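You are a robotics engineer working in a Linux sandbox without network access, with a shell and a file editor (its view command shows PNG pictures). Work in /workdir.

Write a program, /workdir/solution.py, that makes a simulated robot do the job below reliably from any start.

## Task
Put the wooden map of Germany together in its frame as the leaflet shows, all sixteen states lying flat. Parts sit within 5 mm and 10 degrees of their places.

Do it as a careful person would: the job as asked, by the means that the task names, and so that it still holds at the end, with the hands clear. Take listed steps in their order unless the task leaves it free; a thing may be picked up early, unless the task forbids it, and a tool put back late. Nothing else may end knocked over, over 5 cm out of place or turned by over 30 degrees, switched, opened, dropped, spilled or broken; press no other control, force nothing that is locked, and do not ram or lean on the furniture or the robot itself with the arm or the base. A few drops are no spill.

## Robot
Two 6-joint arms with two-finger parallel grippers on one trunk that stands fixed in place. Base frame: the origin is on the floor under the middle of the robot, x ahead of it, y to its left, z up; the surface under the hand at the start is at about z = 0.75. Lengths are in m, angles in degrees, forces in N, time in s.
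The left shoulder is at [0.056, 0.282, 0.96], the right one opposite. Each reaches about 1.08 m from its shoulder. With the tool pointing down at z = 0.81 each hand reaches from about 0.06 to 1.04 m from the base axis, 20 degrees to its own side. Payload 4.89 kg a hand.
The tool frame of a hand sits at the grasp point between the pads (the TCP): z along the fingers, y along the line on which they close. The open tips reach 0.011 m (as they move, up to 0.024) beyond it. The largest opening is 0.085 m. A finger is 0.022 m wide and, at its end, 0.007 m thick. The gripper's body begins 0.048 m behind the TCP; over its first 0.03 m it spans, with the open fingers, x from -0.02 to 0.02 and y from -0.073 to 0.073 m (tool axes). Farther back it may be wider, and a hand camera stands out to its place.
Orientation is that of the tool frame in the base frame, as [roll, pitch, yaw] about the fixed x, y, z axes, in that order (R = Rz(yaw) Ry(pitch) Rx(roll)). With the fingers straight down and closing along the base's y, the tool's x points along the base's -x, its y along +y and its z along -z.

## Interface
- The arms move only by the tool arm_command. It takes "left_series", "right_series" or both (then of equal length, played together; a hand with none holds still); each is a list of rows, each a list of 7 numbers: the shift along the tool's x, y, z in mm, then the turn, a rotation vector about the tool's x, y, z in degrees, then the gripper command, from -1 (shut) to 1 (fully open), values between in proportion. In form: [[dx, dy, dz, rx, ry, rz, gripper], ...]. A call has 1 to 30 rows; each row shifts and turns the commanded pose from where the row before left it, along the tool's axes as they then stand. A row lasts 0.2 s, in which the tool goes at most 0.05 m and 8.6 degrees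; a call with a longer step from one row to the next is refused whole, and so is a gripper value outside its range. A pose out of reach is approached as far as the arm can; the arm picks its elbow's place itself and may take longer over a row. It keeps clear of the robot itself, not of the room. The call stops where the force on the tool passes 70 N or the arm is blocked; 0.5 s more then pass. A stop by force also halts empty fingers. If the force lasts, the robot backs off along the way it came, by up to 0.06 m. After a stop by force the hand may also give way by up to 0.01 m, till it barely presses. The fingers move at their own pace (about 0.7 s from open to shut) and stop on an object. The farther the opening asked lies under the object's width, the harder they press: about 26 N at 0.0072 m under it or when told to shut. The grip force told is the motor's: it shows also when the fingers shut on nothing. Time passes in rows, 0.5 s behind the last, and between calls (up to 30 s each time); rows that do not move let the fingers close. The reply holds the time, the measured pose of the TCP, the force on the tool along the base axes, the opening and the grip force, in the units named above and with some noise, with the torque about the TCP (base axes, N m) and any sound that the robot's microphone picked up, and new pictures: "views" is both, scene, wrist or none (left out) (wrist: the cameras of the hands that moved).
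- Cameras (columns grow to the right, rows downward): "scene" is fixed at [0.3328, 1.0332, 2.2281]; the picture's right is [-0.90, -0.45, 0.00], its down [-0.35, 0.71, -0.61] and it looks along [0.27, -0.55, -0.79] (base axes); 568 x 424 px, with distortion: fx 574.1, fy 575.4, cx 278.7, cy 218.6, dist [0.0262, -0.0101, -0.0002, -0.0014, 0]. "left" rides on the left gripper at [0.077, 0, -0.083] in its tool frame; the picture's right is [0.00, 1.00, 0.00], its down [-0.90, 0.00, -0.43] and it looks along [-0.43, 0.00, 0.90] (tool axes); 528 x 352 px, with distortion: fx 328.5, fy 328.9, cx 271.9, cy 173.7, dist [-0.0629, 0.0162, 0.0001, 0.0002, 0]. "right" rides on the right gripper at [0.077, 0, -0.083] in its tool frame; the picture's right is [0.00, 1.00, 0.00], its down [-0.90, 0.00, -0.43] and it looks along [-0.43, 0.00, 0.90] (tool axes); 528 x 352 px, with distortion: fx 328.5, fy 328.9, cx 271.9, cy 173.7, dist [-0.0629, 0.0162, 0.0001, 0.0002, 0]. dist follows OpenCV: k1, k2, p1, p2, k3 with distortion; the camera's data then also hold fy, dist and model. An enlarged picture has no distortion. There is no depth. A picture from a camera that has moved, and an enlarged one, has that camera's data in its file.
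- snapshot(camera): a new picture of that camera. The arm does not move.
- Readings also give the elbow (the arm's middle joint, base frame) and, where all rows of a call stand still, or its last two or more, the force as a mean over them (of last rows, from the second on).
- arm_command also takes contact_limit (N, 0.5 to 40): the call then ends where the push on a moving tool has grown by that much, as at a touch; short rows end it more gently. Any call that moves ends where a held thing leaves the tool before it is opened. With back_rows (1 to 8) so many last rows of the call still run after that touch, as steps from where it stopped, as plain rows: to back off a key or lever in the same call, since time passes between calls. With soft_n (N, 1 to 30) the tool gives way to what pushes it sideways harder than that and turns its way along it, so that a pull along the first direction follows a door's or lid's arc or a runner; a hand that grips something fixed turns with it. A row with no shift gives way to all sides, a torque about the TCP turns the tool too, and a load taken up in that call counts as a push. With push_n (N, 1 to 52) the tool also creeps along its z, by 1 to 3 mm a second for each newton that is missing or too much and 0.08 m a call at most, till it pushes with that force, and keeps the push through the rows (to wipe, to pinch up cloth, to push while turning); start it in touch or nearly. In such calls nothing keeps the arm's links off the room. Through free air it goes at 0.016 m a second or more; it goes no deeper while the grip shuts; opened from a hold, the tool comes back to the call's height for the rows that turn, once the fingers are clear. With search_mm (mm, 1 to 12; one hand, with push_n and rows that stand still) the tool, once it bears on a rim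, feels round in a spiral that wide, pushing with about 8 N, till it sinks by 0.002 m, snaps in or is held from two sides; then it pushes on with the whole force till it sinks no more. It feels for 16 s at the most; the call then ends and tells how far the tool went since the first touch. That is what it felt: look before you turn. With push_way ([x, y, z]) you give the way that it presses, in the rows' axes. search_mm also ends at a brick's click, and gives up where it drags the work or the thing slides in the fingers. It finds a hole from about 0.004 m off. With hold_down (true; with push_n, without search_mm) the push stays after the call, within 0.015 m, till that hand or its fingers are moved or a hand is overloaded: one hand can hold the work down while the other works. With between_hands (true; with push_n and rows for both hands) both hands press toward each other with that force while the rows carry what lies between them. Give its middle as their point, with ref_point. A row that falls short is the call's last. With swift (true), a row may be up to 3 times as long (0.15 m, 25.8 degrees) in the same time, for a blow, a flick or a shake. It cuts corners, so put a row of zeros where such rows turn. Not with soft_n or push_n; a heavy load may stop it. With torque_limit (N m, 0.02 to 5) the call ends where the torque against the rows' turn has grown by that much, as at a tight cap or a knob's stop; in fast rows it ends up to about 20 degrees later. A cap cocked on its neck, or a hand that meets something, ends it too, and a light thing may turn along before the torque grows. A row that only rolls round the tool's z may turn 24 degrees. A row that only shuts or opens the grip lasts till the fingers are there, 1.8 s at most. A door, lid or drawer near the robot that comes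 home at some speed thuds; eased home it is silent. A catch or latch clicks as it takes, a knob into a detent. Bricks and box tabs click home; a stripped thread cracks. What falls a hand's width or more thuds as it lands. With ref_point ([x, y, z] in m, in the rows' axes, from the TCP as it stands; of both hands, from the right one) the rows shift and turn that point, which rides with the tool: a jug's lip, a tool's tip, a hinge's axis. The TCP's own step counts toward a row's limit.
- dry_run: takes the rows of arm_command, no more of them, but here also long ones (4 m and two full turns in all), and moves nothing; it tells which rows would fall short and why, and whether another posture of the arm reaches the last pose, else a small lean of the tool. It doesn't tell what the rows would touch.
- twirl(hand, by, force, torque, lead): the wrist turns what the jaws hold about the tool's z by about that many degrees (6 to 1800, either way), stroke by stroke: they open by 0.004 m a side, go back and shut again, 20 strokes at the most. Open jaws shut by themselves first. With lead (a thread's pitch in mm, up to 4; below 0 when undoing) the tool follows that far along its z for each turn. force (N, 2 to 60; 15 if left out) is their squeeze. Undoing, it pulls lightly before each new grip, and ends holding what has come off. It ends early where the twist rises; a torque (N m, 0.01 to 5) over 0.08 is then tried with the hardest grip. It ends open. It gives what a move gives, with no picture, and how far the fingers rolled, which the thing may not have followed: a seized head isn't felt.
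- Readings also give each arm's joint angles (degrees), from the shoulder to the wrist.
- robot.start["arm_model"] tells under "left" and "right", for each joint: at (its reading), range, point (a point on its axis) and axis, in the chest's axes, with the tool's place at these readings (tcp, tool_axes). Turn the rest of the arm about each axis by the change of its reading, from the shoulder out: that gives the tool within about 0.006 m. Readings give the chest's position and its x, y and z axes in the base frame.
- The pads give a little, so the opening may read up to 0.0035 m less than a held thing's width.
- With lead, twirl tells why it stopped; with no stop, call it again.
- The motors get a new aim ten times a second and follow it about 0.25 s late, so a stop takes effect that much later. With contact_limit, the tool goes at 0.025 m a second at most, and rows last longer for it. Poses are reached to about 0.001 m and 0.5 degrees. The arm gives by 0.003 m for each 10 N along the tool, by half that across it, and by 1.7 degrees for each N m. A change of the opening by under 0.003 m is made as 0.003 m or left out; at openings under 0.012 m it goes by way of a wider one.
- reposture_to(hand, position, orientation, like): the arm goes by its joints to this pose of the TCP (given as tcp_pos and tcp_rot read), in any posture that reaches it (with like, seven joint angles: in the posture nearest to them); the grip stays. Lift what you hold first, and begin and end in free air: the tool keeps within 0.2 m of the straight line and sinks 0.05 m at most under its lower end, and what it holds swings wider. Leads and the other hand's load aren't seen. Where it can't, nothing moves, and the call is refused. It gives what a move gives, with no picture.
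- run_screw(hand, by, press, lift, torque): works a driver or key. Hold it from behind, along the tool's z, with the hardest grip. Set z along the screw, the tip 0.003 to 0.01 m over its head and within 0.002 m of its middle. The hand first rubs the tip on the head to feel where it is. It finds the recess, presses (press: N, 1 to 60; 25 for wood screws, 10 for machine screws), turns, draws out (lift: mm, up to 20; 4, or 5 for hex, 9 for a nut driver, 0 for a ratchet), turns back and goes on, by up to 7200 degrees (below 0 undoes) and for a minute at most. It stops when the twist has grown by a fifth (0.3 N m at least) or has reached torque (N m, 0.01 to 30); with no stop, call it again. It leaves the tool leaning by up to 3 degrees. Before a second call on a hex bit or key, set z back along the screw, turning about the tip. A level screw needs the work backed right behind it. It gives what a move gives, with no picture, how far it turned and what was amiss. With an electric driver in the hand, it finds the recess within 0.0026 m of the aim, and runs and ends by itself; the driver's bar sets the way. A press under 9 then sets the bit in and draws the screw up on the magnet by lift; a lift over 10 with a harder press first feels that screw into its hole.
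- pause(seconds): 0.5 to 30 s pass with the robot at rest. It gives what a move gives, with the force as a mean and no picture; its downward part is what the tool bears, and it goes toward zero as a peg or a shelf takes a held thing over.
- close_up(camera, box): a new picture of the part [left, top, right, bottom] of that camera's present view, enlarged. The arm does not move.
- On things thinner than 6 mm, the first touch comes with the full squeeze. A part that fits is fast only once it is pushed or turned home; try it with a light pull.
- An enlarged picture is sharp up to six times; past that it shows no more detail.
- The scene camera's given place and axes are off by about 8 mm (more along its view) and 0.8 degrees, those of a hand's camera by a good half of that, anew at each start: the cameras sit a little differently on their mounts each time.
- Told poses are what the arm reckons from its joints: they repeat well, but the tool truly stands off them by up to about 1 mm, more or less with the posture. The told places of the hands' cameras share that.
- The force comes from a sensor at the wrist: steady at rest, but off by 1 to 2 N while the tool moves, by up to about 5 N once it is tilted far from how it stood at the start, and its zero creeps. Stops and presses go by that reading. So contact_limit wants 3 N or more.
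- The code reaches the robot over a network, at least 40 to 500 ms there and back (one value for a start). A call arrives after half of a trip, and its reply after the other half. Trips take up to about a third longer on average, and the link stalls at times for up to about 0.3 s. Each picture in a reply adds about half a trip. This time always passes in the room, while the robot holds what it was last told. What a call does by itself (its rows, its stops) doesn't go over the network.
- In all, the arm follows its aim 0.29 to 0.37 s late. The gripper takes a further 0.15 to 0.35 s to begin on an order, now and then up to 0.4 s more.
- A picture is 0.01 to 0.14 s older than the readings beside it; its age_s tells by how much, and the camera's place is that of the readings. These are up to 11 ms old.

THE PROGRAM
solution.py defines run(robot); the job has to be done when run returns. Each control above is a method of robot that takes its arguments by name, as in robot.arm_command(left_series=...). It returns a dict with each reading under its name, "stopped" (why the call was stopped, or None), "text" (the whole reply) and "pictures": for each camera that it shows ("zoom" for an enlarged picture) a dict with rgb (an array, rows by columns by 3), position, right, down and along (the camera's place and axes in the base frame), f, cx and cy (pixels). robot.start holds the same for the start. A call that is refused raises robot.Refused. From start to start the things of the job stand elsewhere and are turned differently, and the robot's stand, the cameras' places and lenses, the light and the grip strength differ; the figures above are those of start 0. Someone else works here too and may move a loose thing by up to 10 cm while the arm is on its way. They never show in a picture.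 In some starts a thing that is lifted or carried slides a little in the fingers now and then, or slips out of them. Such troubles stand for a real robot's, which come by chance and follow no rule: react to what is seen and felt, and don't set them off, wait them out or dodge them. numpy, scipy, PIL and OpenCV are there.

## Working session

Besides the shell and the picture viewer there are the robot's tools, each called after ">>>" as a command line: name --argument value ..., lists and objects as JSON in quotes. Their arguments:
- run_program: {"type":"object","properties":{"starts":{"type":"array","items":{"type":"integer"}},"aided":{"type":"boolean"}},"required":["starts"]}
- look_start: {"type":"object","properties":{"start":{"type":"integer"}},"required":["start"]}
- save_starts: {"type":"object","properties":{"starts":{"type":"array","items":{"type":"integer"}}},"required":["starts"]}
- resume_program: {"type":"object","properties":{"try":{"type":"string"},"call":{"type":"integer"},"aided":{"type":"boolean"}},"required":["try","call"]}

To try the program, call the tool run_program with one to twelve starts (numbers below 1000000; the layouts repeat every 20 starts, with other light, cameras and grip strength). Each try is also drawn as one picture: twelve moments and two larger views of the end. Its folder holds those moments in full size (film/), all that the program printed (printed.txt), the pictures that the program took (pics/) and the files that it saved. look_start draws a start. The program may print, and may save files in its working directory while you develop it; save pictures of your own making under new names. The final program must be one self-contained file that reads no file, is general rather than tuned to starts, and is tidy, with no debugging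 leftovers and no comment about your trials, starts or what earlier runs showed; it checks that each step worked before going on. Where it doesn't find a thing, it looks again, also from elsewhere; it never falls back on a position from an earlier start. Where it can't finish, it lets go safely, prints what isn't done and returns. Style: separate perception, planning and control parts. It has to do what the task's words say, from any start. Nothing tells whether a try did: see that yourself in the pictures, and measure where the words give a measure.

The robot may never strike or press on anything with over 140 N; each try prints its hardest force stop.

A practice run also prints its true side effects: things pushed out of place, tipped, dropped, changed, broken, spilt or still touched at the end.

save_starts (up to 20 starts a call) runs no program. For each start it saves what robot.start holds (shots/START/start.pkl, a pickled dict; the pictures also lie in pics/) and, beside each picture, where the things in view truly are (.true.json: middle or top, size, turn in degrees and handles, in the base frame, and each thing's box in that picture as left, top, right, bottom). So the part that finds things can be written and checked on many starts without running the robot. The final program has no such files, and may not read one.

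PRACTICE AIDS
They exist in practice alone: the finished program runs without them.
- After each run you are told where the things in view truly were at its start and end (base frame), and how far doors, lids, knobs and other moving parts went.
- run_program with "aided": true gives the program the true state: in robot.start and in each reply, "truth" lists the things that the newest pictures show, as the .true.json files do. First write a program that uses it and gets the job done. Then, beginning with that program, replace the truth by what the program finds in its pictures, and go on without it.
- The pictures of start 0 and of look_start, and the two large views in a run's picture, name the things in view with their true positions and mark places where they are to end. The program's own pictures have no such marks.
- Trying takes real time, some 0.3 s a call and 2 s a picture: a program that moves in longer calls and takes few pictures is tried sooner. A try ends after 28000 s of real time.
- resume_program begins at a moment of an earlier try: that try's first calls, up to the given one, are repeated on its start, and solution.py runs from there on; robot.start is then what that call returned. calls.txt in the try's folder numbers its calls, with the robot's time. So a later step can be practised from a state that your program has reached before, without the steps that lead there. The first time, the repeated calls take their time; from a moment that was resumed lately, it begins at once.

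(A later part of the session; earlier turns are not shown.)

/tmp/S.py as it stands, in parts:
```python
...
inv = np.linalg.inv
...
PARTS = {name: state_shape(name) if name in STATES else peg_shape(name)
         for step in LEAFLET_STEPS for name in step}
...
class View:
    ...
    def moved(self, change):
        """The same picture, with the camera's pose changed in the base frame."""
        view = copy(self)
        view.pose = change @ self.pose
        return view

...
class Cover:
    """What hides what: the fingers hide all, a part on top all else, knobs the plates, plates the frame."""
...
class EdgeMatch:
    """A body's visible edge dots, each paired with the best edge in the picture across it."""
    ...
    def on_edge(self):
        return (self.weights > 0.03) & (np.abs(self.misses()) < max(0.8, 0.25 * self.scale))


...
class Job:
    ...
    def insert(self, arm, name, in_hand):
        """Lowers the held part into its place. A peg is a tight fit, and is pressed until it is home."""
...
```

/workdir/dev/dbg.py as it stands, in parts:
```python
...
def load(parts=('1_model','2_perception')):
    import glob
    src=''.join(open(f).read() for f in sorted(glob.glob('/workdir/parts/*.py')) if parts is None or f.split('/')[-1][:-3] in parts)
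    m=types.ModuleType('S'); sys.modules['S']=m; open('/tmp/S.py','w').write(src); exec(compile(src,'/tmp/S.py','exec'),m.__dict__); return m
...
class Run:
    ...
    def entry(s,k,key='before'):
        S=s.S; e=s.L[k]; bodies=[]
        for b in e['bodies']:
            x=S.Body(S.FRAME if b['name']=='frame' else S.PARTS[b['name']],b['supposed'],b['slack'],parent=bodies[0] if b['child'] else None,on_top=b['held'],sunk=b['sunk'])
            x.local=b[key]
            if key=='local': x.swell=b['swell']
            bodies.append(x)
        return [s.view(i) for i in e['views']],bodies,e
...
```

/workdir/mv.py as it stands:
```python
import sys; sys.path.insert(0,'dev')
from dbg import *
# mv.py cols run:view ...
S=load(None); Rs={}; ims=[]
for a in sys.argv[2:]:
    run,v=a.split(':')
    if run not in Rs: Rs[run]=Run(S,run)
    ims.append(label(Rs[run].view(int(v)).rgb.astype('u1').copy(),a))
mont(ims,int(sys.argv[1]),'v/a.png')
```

View /workdir/v/a.png

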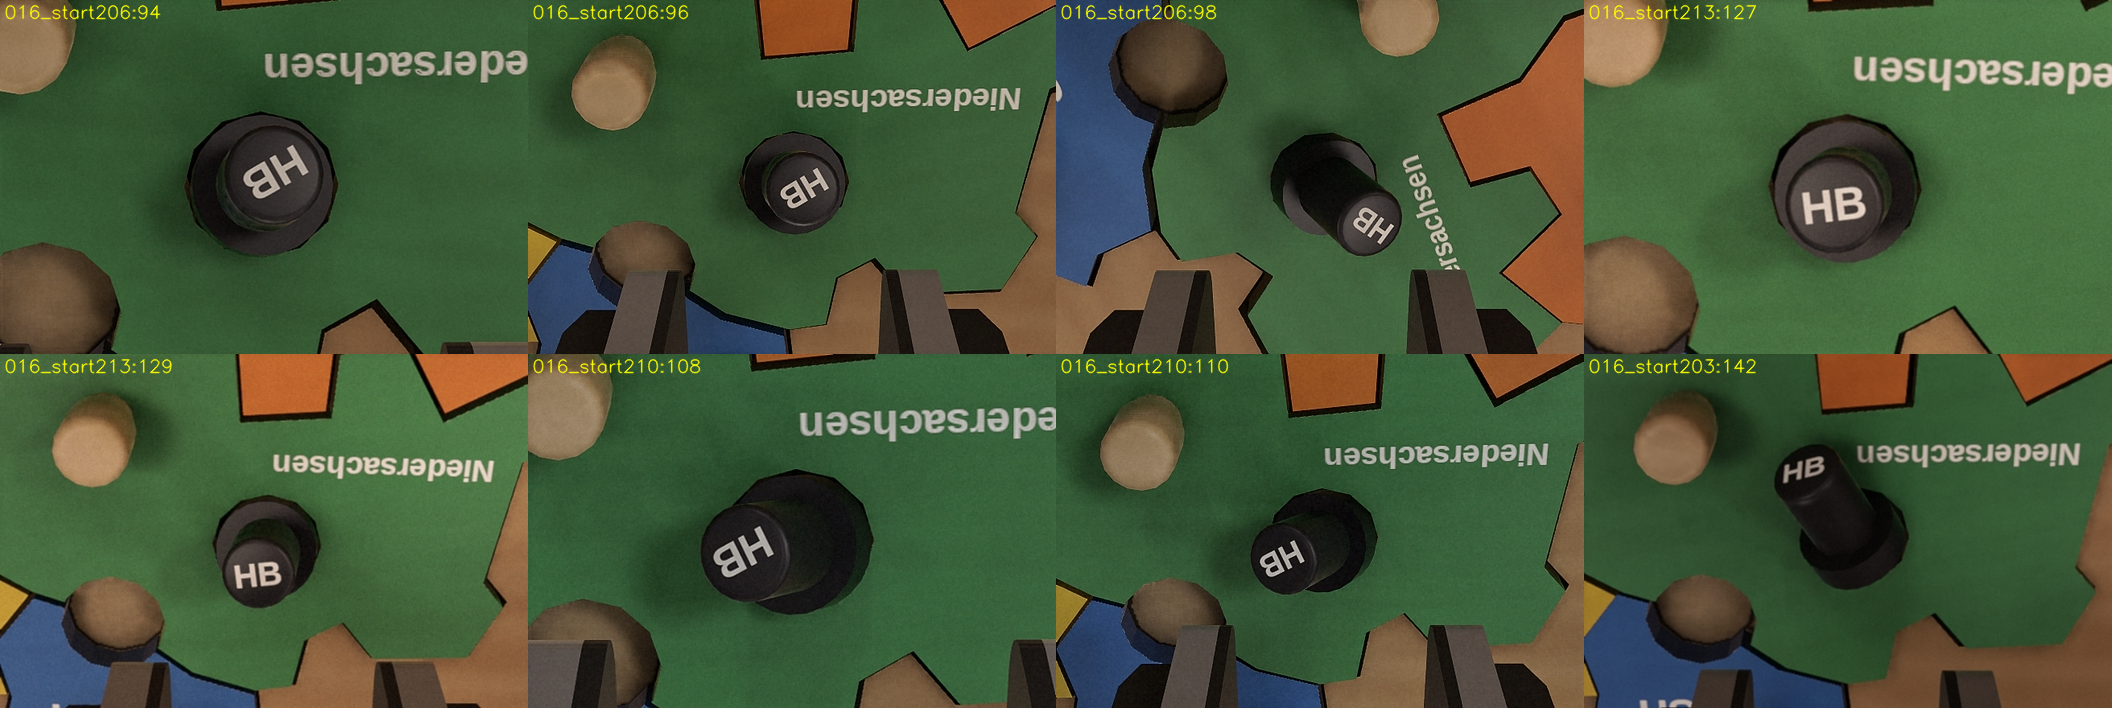

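```bash
cd /workdir && cat > t34.py <<'E'
import sys,glob,re; sys.path.insert(0,'dev')
from dbg import *
S=load(None)
for path in sorted(glob.glob('runs/'+sys.argv[1]+'*')):
    run=path.split('/')[1]; R=Run(S,run); out={}
    for k,e in enumerate(R.L):
        if e['ctx']!='check' or not S.PARTS[e['bodies'][-1]['name']].is_small: continue
        n=e['bodies'][-1]['name']
        if len(out.get(n,[]))>=int(sys.argv[2]): continue
        vs,bs,_=R.entry(k,'local'); b=bs[-1]
        if len(vs)>2:
            f0=R.L[k-2]['frame']; vs=[v.moved(e['frame']@np.linalg.inv(f0)) for v in vs[:2]]+vs[2:]
        ms=[S.EdgeMatch(v,b,S.Cover(v,bs),0.4) for v in vs]
        ks=[m.on_edge()[m.kind==S.KNOB].mean() if (m.kind==S.KNOB).any() else np.nan for m in ms]
        allk=np.concatenate([m.on_edge()[m.kind==S.KNOB] for m in ms]).mean()
        out.setdefault(n,[]).append(f"{k}:{e['bodies'][-1]['support']:.2f}/{allk:.2f}"+('j' if len(vs)>2 else ''))
    print(run)
    for n in out: print('  ',n[:4],' '.join(out[n]))
E
python3 t34.py 012 4; python3 t34.py 016 9
```

```text
012_start201
   Saar 70:0.92/0.75 125:0.99/0.96
   Berl 105:1.00/1.00 127:1.00/1.00
   Brem 112:0.72/1.00 129:0.76/1.00
   Hamb 119:0.95/0.99 131:0.93/1.00
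012_start204
   Saar 70:0.94/0.77 125:1.00/1.00
   Berl 105:1.00/1.00 127:1.00/1.00
   Brem 112:0.73/1.00 129:0.73/1.00
   Hamb 119:0.95/1.00 131:0.98/1.00
012_start205
   Saar 79:0.97/0.88 266:0.70/1.00 377:0.74/1.00 461:0.71/1.00
   Berl 244:1.00/1.00 272:1.00/1.00 379:1.00/1.00 463:1.00/1.00
   Brem 251:0.69/0.94 274:0.78/1.00 381:0.80/0.99 465:0.77/1.00
   Hamb 258:0.91/1.00 276:0.96/1.00 383:0.93/1.00 467:0.96/1.00
012_start207
   Saar 69:0.95/0.98 126:1.00/1.00
   Berl 104:1.00/1.00 130:1.00/1.00
   Brem 111:0.80/1.00 132:0.75/1.00
   Hamb 118:0.95/1.00 134:0.90/0.87
012_start208
   Saar 69:0.94/0.76 126:1.00/1.00
   Berl 106:1.00/1.00 132:1.00/1.00
   Brem 113:0.95/1.00 134:0.92/1.00
   Hamb 120:0.98/1.00 136:0.96/1.00
012_start209
   Saar 69:0.96/0.87 124:1.00/1.00
   Berl 104:1.00/1.00 126:1.00/1.00
   Brem 111:0.71/1.00 128:0.71/1.00
   Hamb 118:0.91/1.00 130:0.91/1.00
012_start211
   Saar 66:0.91/0.79 141:1.00/1.00
   Berl 119:1.00/1.00 145:1.00/1.00
   Brem 126:0.77/1.00 147:0.77/1.00
   Hamb 133:0.92/1.00 149:0.89/1.00
012_start212
   Saar 71:0.98/0.94 126:0.98/0.96
   Berl 106:1.00/1.00 128:1.00/1.00
   Brem 113:0.86/1.00 130:0.76/1.00
   Hamb 120:0.97/1.00 132:0.96/1.00
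016_start200
   Saar 68:0.96/0.92 70:0.94/0.80j 77:0.96/0.87 269:0.99/0.98 271:0.99/0.97j 297:1.00/0.98 299:1.00/0.97j 325:0.99/0.96 327:0.99/0.95j
   Berl 118:0.61/0.46 120:0.59/0.48j 127:0.67/0.54 138:0.41/0.20 140:0.36/0.19j 142:0.36/0.16 144:0.45/0.25j 159:0.67/1.00 277:0.72/1.00
   Brem 134:0.67/0.64 136:0.66/0.62j 273:0.64/0.49 275:0.65/0.60j 301:0.60/0.54 303:0.67/0.64j 329:0.63/0.59 331:0.64/0.56j
   Hamb 252:0.45/0.23 254:0.38/0.26j 261:0.89/0.84 285:0.84/1.00 287:0.86/1.00j 309:0.83/1.00 311:0.85/1.00j 337:0.84/1.00 339:0.83/1.00j
016_start203
   Saar 70:0.97/0.98 390:1.00/1.00 392:0.99/0.94j
   Berl 121:0.29/0.10 123:0.37/0.16j 162:1.00/1.00 396:1.00/1.00 398:1.00/1.00j
   Brem 177:0.59/0.74 179:0.38/0.17j 181:0.46/0.26 183:0.38/0.21j 185:0.49/0.26 187:0.53/0.33j 189:0.62/0.65 191:0.52/0.25j 199:0.59/0.70
   Hamb 382:0.91/1.00 384:0.93/1.00j 400:0.91/1.00 402:0.93/1.00j
016_start206
   Saar 71:0.96/0.98 136:1.00/1.00 138:1.00/1.00j 294:1.00/1.00 296:1.00/1.00j 327:1.00/1.00 329:1.00/1.00j 483:1.00/1.00 485:1.00/1.00j
   Berl 105:0.99/1.00 107:0.60/0.49j 110:1.00/1.00 140:1.00/1.00 142:1.00/1.00j 298:1.00/1.00 300:1.00/1.00j 331:1.00/1.00 333:1.00/1.00j
   Brem 117:0.58/0.39 119:0.57/0.41j 122:0.62/0.54 144:0.45/0.28 146:0.59/0.40j 152:0.55/0.33 154:0.56/0.37j 163:0.50/0.31 167:0.63/0.45
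   Hamb 128:0.99/1.00 130:0.97/1.00j 148:0.99/1.00 150:0.98/1.00j 302:0.99/1.00 304:0.99/1.00j 335:1.00/1.00 337:0.98/1.00j 491:0.94/1.00
016_start210
   Saar 79:0.80/0.60 81:0.63/0.43j 181:0.99/0.98 183:0.99/0.97j
   Berl 127:1.00/1.00 185:1.00/1.00 187:1.00/1.00j
   Brem 136:0.61/0.46 138:0.54/0.36j 148:0.69/0.56 154:0.55/0.33 156:0.55/0.43j 162:0.62/0.49 164:0.56/0.36j 175:0.93/0.97 193:0.92/1.00
   Hamb 158:0.99/1.00 160:0.97/1.00j 189:0.95/1.00 191:0.97/1.00j
016_start213
   Saar 69:0.49/0.31 71:0.49/0.29j 78:0.93/0.85 179:1.00/0.96 181:1.00/0.99j 398:1.00/1.00 400:1.00/0.99j
   Berl 115:0.55/0.38 117:0.54/0.31j 146:1.00/1.00 185:1.00/1.00 187:1.00/1.00j 402:1.00/1.00 404:1.00/1.00j
   Brem 153:0.48/0.26 155:0.55/0.45j 158:0.64/0.50 189:0.46/0.26 191:0.54/0.38j 197:0.59/0.43 199:0.54/0.37j
   Hamb 169:0.96/1.00 171:0.95/1.00j 193:0.94/1.00 195:0.94/1.00j 406:0.97/1.00 408:0.96/1.00j
016_start215
   Saar 78:0.96/0.87 204:1.00/0.98 206:1.00/0.99j
   Berl 112:1.00/1.00 114:0.65/0.64j 169:1.00/1.00 171:0.65/0.63j 182:1.00/1.00 184:0.63/0.63j 208:1.00/1.00 210:0.64/0.64j
   Brem 135:0.56/0.43 137:0.51/0.30j 159:0.60/0.42 161:0.47/0.25j 198:0.71/0.96 216:0.70/0.94 218:0.75/0.97j
   Hamb 173:0.42/0.24 175:0.42/0.22j 178:0.55/0.47 186:0.54/0.28 188:0.53/0.32j 191:0.99/0.98 212:0.99/1.00 214:0.98/1.00j
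```

```bash
cd /workdir && python3 mv.py 4 016_start213:170 016_start213:171 016_start213:172 016_start206:138; sed -n '/DROP Hamb/,$p' runs/016_start206/dev.txt | grep -E "^==|spot|!! take" | cut -c1-120 | head -20;  sed -n '/DROP Hamb/,$p' runs/016_start206/dev.txt | grep -B3 "!! take" | cut -c1-140 | sed -n '1,14p'
```

```text
spot Hamburg at [779.0, -41.0, 750.0] -> True last v106 t=679.8 cpu=25
spot Bremen at [614.0, -55.0, 763.0] -> False last v135 t=751.5 cpu=36
spot Bremen at [754.0, -55.0, 763.0] -> True last v137 t=757.9 cpu=38
== Bremen left cost 5.1 tilt -0 heading -20->-20 direct True t=757.9 cpu=38
spot Bremen at [757.0, -16.0, 750.0] -> True last v142 t=797.4 cpu=41
spot Bremen at [614.0, -56.0, 763.0] -> True last v150 t=809.7 cpu=48
== Bremen left cost 5.4 tilt -0 heading 178->-30 direct True t=809.7 cpu=48
  !! take: it is not where it was t=829.5
spot Bremen at [443.0, -44.0, 750.0] -> True last v155 t=841.5 cpu=54
== Bremen right cost 3.1 tilt -0 heading 40->40 direct True t=841.5 cpu=54
  !! take: it is not where it was t=850.8
spot Bremen at [319.0, -54.0, 750.0] -> True last v160 t=854.4 cpu=62
== Bremen left cost 6.3 tilt -0 heading -180->-30 direct True t=854.4 cpu=62
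  !! take: it is not where it was t=874.8
spot Bremen at [201.0, -47.0, 750.0] -> False last v164 t=887.5 cpu=68
spot Bremen at [261.0, 3.0, 750.0] -> True last v172 t=902.9 cpu=82
== Bremen left cost 6.5 tilt -0 heading -1->-30 direct True t=902.9 cpu=82
  !! take: it is not where it was t=920.6
spot Bremen at [349.0, 38.0, 750.0] -> False last v175 t=923.3 cpu=86
spot Bremen at [409.0, 88.0, 750.0] -> False last v180 t=929.5 cpu=94
spot Bremen at [614.0, -56.0, 763.0] -> True last v150 t=809.7 cpu=48
== Bremen left cost 5.4 tilt -0 heading 178->-30 direct True t=809.7 cpu=48
  [176] lying v151 Bremen sup 0.28/116 cred 0.03 at [450.5, -43.1, 757.1] -0.7 lean 28.2 moved [2.3, 1.2, -0.4]
  !! take: it is not where it was t=829.5
--
spot Bremen at [443.0, -44.0, 750.0] -> True last v155 t=841.5 cpu=54
== Bremen right cost 3.1 tilt -0 heading 40->40 direct True t=841.5 cpu=54
  [181] lying v156 Bremen sup 0.17/118 cred 0.01 at [314.1, -56.1, 761.4] -5.5 lean 33.6 moved [-0.9, 0.5, 0.6]
  !! take: it is not where it was t=850.8
--
spot Bremen at [319.0, -54.0, 750.0] -> True last v160 t=854.4 cpu=62
== Bremen left cost 6.3 tilt -0 heading -180->-30 direct True t=854.4 cpu=62
  [190] lying v161 Bremen sup 0.71/118 cred 0.21 at [208.6, -48.0, 762.2] -0.1 lean 28.8 moved [1.9, -1.5, 0.8]
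  !! take: it is not where it was t=874.8
```

View /workdir/v/a.png

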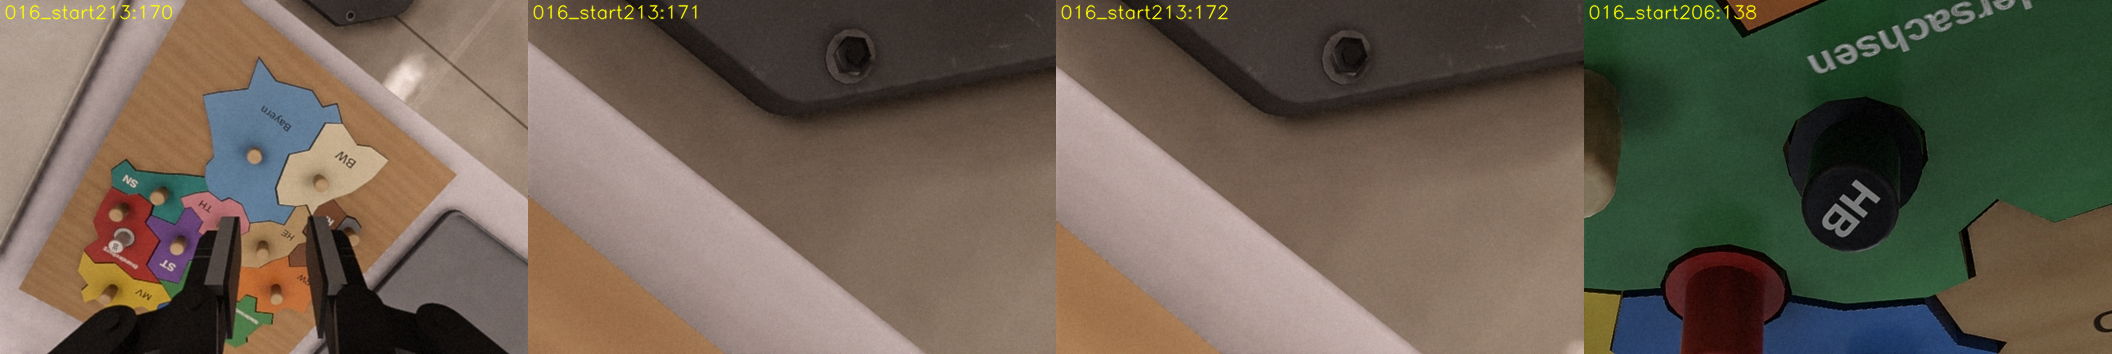

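```bash
cd /workdir; wc -l parts/*; cat parts/1_model.py | cut -c1-200 | head -330
```

```text
  397 parts/1_model.py
  666 parts/2_perception.py
  284 parts/3_planning.py
  135 parts/4_control.py
  471 parts/5_job.py
 1953 total
"""Puts the wooden map of Germany together in its frame, in the order of the leaflet.

The hand cameras are calibrated on the frame's engraved borders. Each part is found by its outline and
colour, taken by its knob, measured in the fingers against the frame and its neighbours, lowered in
small steps with an eye on the force, and checked once it is let go.

Sections: geometry, the puzzle, perception, planning, control, the job.
Lengths are in mm and poses are 4 x 4 matrices in the robot's base frame, unless said otherwise.
"""
from collections import Counter
from contextlib import contextmanager, suppress
from copy import copy
from dataclasses import dataclass
from itertools import cycle, product

import cv2
import numpy as np
from scipy import ndimage
from scipy.optimize import least_squares, minimize
from scipy.spatial.transform import Rotation

# ======================================================================================================
# Geometry
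# ======================================================================================================

inv = np.linalg.inv
norm = np.linalg.norm


def pose_of(position=(0, 0, 0), turn=(0, 0, 0)):
    """A pose from a position and a rotation vector in degrees."""
    pose = np.eye(4)
    pose[:3, :3] = Rotation.from_rotvec(np.array(turn, float), degrees=True).as_matrix()
    pose[:3, 3] = position
    return pose


def flat_pose(x=0.0, y=0.0, z=0.0, yaw=0.0):
    return pose_of((x, y, z), (0, 0, yaw))


def step_of(pose):
    """The six numbers of a pose: its position and its rotation vector in degrees."""
    return np.r_[pose[:3, 3], Rotation.from_matrix(pose[:3, :3]).as_rotvec(degrees=True)]


def stepped(pose, step):
    """The pose after a step along and about its own axes."""
    return pose @ pose_of(step[:3], step[3:])


def shifted(pose, shift):
    return pose_of(shift) @ pose


def raised(pose, height):
    return shifted(pose, (0, 0, height))


def transform(pose, points):
    return np.asarray(points, float) @ pose[:3, :3].T + pose[:3, 3]


def yaw_of(pose):
    return np.degrees(np.arctan2(pose[1, 0], pose[0, 0]))


def lean_of(pose):
    """The angle between the pose's z axis and the z axis that it is told in."""
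    return np.degrees(np.arccos(np.clip(pose[2, 2], -1, 1)))


def wrap(angle):
    return (angle + 180) % 360 - 180


def at_height(points, z):
    return np.c_[points, np.full(len(points), z, float)]


def circle(radius, count, centre=(0, 0)):
    """A regular polygon, clockwise."""
    angles = -2 * np.pi * np.arange(count) / count
    return np.asarray(centre) + radius * np.c_[np.cos(angles), np.sin(angles)]


def grown(polygon, distance):
    """A clockwise polygon with all its sides moved outward."""
    sides = np.roll(polygon, -1, axis=0) - polygon
    normals = np.c_[-sides[:, 1], sides[:, 0]] / norm(sides, axis=1)[:, None]
    before = np.roll(normals, 1, axis=0)
    return polygon + distance * (normals + before) / (1 + (normals * before).sum(axis=1))[:, None]


def sides_of(polygon):
    return list(zip(polygon, np.roll(polygon, -1, axis=0)))


def hull_of(points):
    """The convex hull of points in the plane, clockwise."""
    return points[cv2.convexHull(np.float32(points), clockwise=True, returnPoints=False)[:, 0]]


def dotted(segments, spacing, margin=1.0):
    """Points along line segments, off their ends, and the normals to their left."""
    points, normals = [], []
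    for start, end in segments:
        length = norm(end - start)
        along = (end - start) / length
        free = max(length - 2 * margin, 0)
        count = max(1, round(free / spacing))
        for offset in (length - free) / 2 + free * (np.arange(count) + 0.5) / count:
            points.append(start + offset * along)
            normals.append((-along[1], along[0]))
    return np.array(points), np.array(normals)


def depth_in(polygon, points):
    """How far each point lies inside a polygon; negative outside."""
    contour = np.float32(polygon).reshape(-1, 1, 2)
    return np.array([cv2.pointPolygonTest(contour, (float(x), float(y)), True) for x, y in points])


def box_corners(*ranges):
    return np.array(list(product(*ranges)), float)


# ======================================================================================================
# The puzzle
#
# Map coordinates: the origin is the middle of the frame's top face, x east, y north. A part's own
# coordinates have the same axes, with the origin in its underside, beneath the knob.
# ======================================================================================================

TABLE_HEIGHT = 750.0
FRAME_SIZE = (260.0, 330.0, 13.0)
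RECESS_DEPTH = 5.0
PLATE_THICKNESS = 6.8
PART_HEIGHT = 24.0
KNOB_RADIUS = 6.0
PINCH_HEIGHT = 17.0      # where the pads hold a knob
PEG_RADIUS = 9.0
HOLE_RADIUS = 10.0
HALF_GAP = 0.42
SMALL_RADIUS = 20.0
# What a part may lie on: the table, a tray, the floor of the recess, the frame's top, the parts in it.
SURFACES = TABLE_HEIGHT + np.array([0.0, 4.0, 8.0, 13.0, 8.0 + PLATE_THICKNESS])

# Corners of the borders; the first OUTER_CORNERS of them run clockwise round the country.
OUTER_CORNERS = 69
CORNERS = np.array([
    (-46.08, 149.99), (-23.93, 148.07), (-11.51, 142.16), (-7.78, 131.07), (14.57, 130.24), (9.73, 112.49),
    (24.75, 112.47), (30.92, 120.39), (41.07, 122.40), (50.99, 132.98), (65.76, 131.05), (72.00, 140.41),
    (80.60, 130.28), (78.13, 120.02), (93.12, 111.30), (98.08, 88.13), (91.81, 69.90), (103.81, 57.99),
    (106.05, 37.51), (105.54, 18.51), (113.75, 5.85), (108.09, -9.76), (96.63, -6.04), (75.86, -17.64),
    (62.32, -26.64), (45.77, -35.53), (50.76, -45.42), (49.51, -55.25), (60.62, -68.97), (84.07, -92.21),
    (57.80, -117.49), (64.46, -141.32), (43.40, -135.08), (15.97, -146.10), (1.01, -140.97),
    (-6.37, -149.99), (-20.08, -140.19), (-41.32, -133.46), (-51.23, -138.98), (-71.59, -139.40),
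    (-71.13, -118.53), (-64.87, -97.85), (-55.48, -84.09), (-76.15, -78.94), (-84.93, -81.30),
    (-94.81, -77.75), (-101.78, -60.85), (-98.54, -50.48), (-107.97, -40.23), (-101.52, -30.40),
    (-110.54, -13.71), (-113.50, -2.78), (-106.02, 12.71), (-111.67, 27.63), (-92.37, 31.58),
    (-85.39, 45.01), (-93.03, 57.23), (-84.85, 61.23), (-81.12, 85.01), (-85.62, 90.07), (-79.89, 101.87),
    (-61.25, 102.66), (-55.03, 94.78), (-48.27, 98.70), (-46.25, 109.33), (-38.77, 110.58),
    (-40.03, 122.30), (-45.65, 127.53), (-38.29, 134.99), (-26.90, 106.68), (3.48, 89.44), (12.17, 100.80),
    (20.83, 78.78), (45.78, 89.13), (68.13, 83.81), (83.18, 94.81), (28.45, 76.15), (43.18, 69.14),
    (45.80, 39.54), (65.86, 31.49), (65.83, 22.15), (68.17, 12.50), (84.61, 10.44), (90.28, 16.82),
    (43.20, 17.88), (44.47, -0.83), (40.86, -5.16), (24.56, 0.78), (23.50, 11.13), (12.19, 12.52),
    (5.51, 20.88), (2.84, 35.51), (13.84, 41.48), (8.53, 69.11), (-13.11, 11.17), (-21.47, 11.17),
    (-25.79, 21.21), (-25.78, 29.48), (-33.77, 39.48), (-35.16, 54.53), (-50.00, 53.13), (-50.94, 42.07),
    (-61.86, 39.54), (-69.81, 53.21), (-43.80, 10.49), (-48.82, -1.84), (-58.12, -15.80), (-66.15, -7.18),
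    (-78.30, -16.09), (-91.33, -28.57), (-58.84, -31.58), (-65.83, -40.12), (-53.80, -43.44),
    (-50.80, -60.15), (-49.14, -71.35), (-40.14, -66.46), (-33.82, -60.18), (-36.46, -39.43),
    (-23.91, -35.55), (-10.16, -22.82), (-13.80, -15.81), (-6.50, 0.81), (5.86, -33.47), (18.53, -32.42),
    (22.22, -25.82), (36.50, -26.81), (44.33, -18.99), (53.24, -7.15), (-20.25, -52.16), (-8.87, -62.95),
    (-0.16, -94.09), (-11.44, -106.46), (-8.48, -132.18), (-84.84, -55.11), (-76.87, -61.08),
    (-11.48, 95.47), (-40.14, 78.14), (73.15, 55.16),
])

# The border of each state as runs of corners, the place of its knob, and the colour of its paint.
STATES = {
    "Schleswig-Holstein": ("0-5 71-70 135 69 65-68", (-22.8, 130.0), (56, 77, 122)),
    "Mecklenburg": ("5-15 75-72 70-71", (57.0, 109.7), (155, 126, 50)),
    "Brandenburg": ("15-19 83-76 72-75", (86.2, 29.7), (138, 52, 49)),
    "Saxony": ("19-25 125-127 85-84 80-83", (68.2, -3.3), (39, 86, 86)),
    "Bavaria": ("25-36 132-128 116-119 122-125", (23.5, -78.7), (90, 122, 155)),
    "Baden-Wuerttemberg": ("36-42 114-113 115-116 128-132", (-33.9, -91.1), (170, 157, 134)),
    "Rhineland-Palatinate": ("42-43 134-133 46-49 109-106 110-114", (-82.5, -38.1), (102, 70, 54)),
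    "Saarland": ("43-46 133-134", (-87.4, -68.1), (86, 83, 84)),
    "North Rhine-Westphalia": ("49-55 103-96 104-109", (-69.9, 19.6), (152, 86, 48)),
    "Lower Saxony": ("55-65 69 135 70 72 76 93-90 94-103", (-12.0, 55.5), (49, 83, 51)),
    "Saxony-Anhalt": ("76-80 84-93", (30.9, 27.7), (89, 66, 108)),
    "Thuringia": ("90-85 127-122 119-121 94", (8.6, -8.7), (146, 95, 105)),
    "Hesse": ("96-94 121-115 113-110 106-104", (-32.8, -11.5), (160, 136, 104)),
}
# The city states are round pegs: the corner at the middle of each one's hole, and its colour.
CITIES = {
    "Berlin": (137, (165, 163, 163)),
    "Bremen": (136, (36, 33, 32)),
    "Hamburg": (135, (100, 38, 35)),
}
FRAME_COLOUR = (150, 110, 75)
KNOB_COLOUR = (155, 128, 98)

# The leaflet's steps after the frame: the north, the south, the cities.
LEAFLET_STEPS = (
    ("North Rhine-Westphalia", "Saxony-Anhalt", "Brandenburg", "Lower Saxony", "Mecklenburg",
     "Schleswig-Holstein"),
    ("Bavaria", "Baden-Wuerttemberg", "Saarland", "Rhineland-Palatinate", "Hesse", "Thuringia", "Saxony"),
    ("Berlin", "Bremen", "Hamburg"),
)

LINE, BRINK, FOOT, KNOB = range(4)  # an engraved line; a wall's upper edge; its lower edge; a knob's top


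@dataclass
class Shape:
    """What a camera can see of a rigid thing, in the thing's own coordinates."""
    name: str
    outline: np.ndarray   # of its top face, clockwise
    holes: list
    top: float            # height of the top face
    colour: np.ndarray
    points: np.ndarray    # dots on its edges
    outward: np.ndarray   # for each dot, the way off the face
    kind: np.ndarray
    wall: np.ndarray      # for each dot, the way to the other edge of its wall, along z
    swatches: tuple = ()      # groups of points on it, each with the colour that it has there
    home: np.ndarray = None   # a part's place in map coordinates
    is_peg: bool = False

    @property
    def is_part(self):
        """Whether it is a plate with a knob on top."""
        return self.home is not None

    @property
    def radius(self):
        return norm(self.outline, axis=1).max()

    @property
    def is_small(self):
        return self.radius < SMALL_RADIUS


def lowest_of(shape, pose):
    return transform(pose, np.vstack([at_height(shape.outline, 0), (0, 0, PART_HEIGHT)]))[:, 2].min()


def edge_arrays(groups):
    """Joins groups (points, normals, z, kind, wall) into the last four arrays of a Shape."""
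    return (np.vstack([at_height(points, z) for points, _, z, _, _ in groups]),
            np.vstack([at_height(normals, 0) for _, normals, _, _, _ in groups]),
            np.concatenate([np.full(len(points), kind) for points, _, _, kind, _ in groups]),
            np.concatenate([np.full(len(points), wall, float) for points, _, _, _, wall in groups]))


def border_of(state):
    corners = []
    for span in STATES[state][0].split():
        first, _, last = span.partition("-")
        first, last = int(first), int(last or first)
        corners += range(first, last + 1) if last >= first else range(first, last - 1, -1)
    return corners


def city_holes():
    return [circle(HOLE_RADIUS, 12, CORNERS[corner]) for corner, _ in CITIES.values()]


def round_edge(radius, count):
    return circle(radius, count), circle(1.0, count)


def state_shape(name, with_knob=False, with_foot=False):
    """A state's plate: the upper edge of its wall, and if asked for, the top of its knob or the lower edge."""
    _, knob, colour = STATES[name]
    outline = grown(CORNERS[border_of(name)], -HALF_GAP) - knob
    holes = [hole - knob for hole in city_holes() if depth_in(outline, hole - knob).max() > 0]
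    is_small = norm(outline, axis=1).max() < SMALL_RADIUS
    spacing = 0.7 if is_small else 1.3
    points, normals = dotted(sides_of(outline), spacing)
    for hole in holes:
        kept = depth_in(hole, points) < -1
        hole_points, hole_normals = dotted(sides_of(hole[::-1]), spacing)
        cut = depth_in(outline, hole_points) > 1
        points = np.vstack([points[kept], hole_points[cut]])
        normals = np.vstack([normals[kept], hole_normals[cut]])
    groups = [(points, normals, PLATE_THICKNESS, BRINK, -PLATE_THICKNESS)]
    if with_foot:
        groups.append((points, normals, 0.2, FOOT, PLATE_THICKNESS))
    swatches = [(at_height(points - 2.0 * normals, PLATE_THICKNESS), colour)]
    if is_small:
        swatches.append((at_height(circle(3.0, 12), PART_HEIGHT), KNOB_COLOUR))
    if is_small or with_knob:
        groups.append((*round_edge(KNOB_RADIUS - 0.1, 48), PART_HEIGHT - 1.8, KNOB, -15))
    return Shape(name, outline, holes, PLATE_THICKNESS, np.array(colour, float), *edge_arrays(groups),
                 swatches, home=flat_pose(*knob, -RECESS_DEPTH))


def peg_shape(name):
    corner, colour = CITIES[name]
    edges = edge_arrays([(*round_edge(PEG_RADIUS, 72), PLATE_THICKNESS, BRINK, -PLATE_THICKNESS),
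                         (*round_edge(PEG_RADIUS, 72), 0.55, FOOT, PLATE_THICKNESS),
                         (*round_edge(KNOB_RADIUS - 0.05, 64), PART_HEIGHT - 0.95, KNOB, -15)])
    rings = np.vstack([at_height(circle(4.8, 24), PART_HEIGHT), at_height(circle(7.6, 24), PLATE_THICKNESS)])
    return Shape(name, circle(PEG_RADIUS, 24), [], PLATE_THICKNESS, np.array(colour, float), *edges,
                 [(rings, colour)], home=flat_pose(*CORNERS[corner], -RECESS_DEPTH), is_peg=True)


def cylinder(radius, bottom, top):
    return np.vstack([at_height(circle(radius, 24), z) for z in (bottom, top)])


def toppled_poses(part):
    """The ways in which a small part rests on a side of its plate and the end of its knob, its middle at the origin."""
    poses = []
    for start, end in sides_of(hull_of(part.outline))[:1 if part.is_peg else None]:
        normal = np.array([start[1] - end[1], end[0] - start[0]]) / norm(end - start)
        dip = np.degrees(np.arctan2(start @ normal - KNOB_RADIUS, PART_HEIGHT - PLATE_THICKNESS - 1))
        side_down = flat_pose(z=-PART_HEIGHT / 2, yaw=-np.degrees(np.arctan2(normal[1], normal[0])))
        poses.append(pose_of(turn=(0, 90 + dip, 0)) @ side_down)
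    return poses


def is_toppled(pose):
    return lean_of(pose) > 60


def solids_of(part):
    """The corners of a small part's plate and of its knob, each with its colour."""
```

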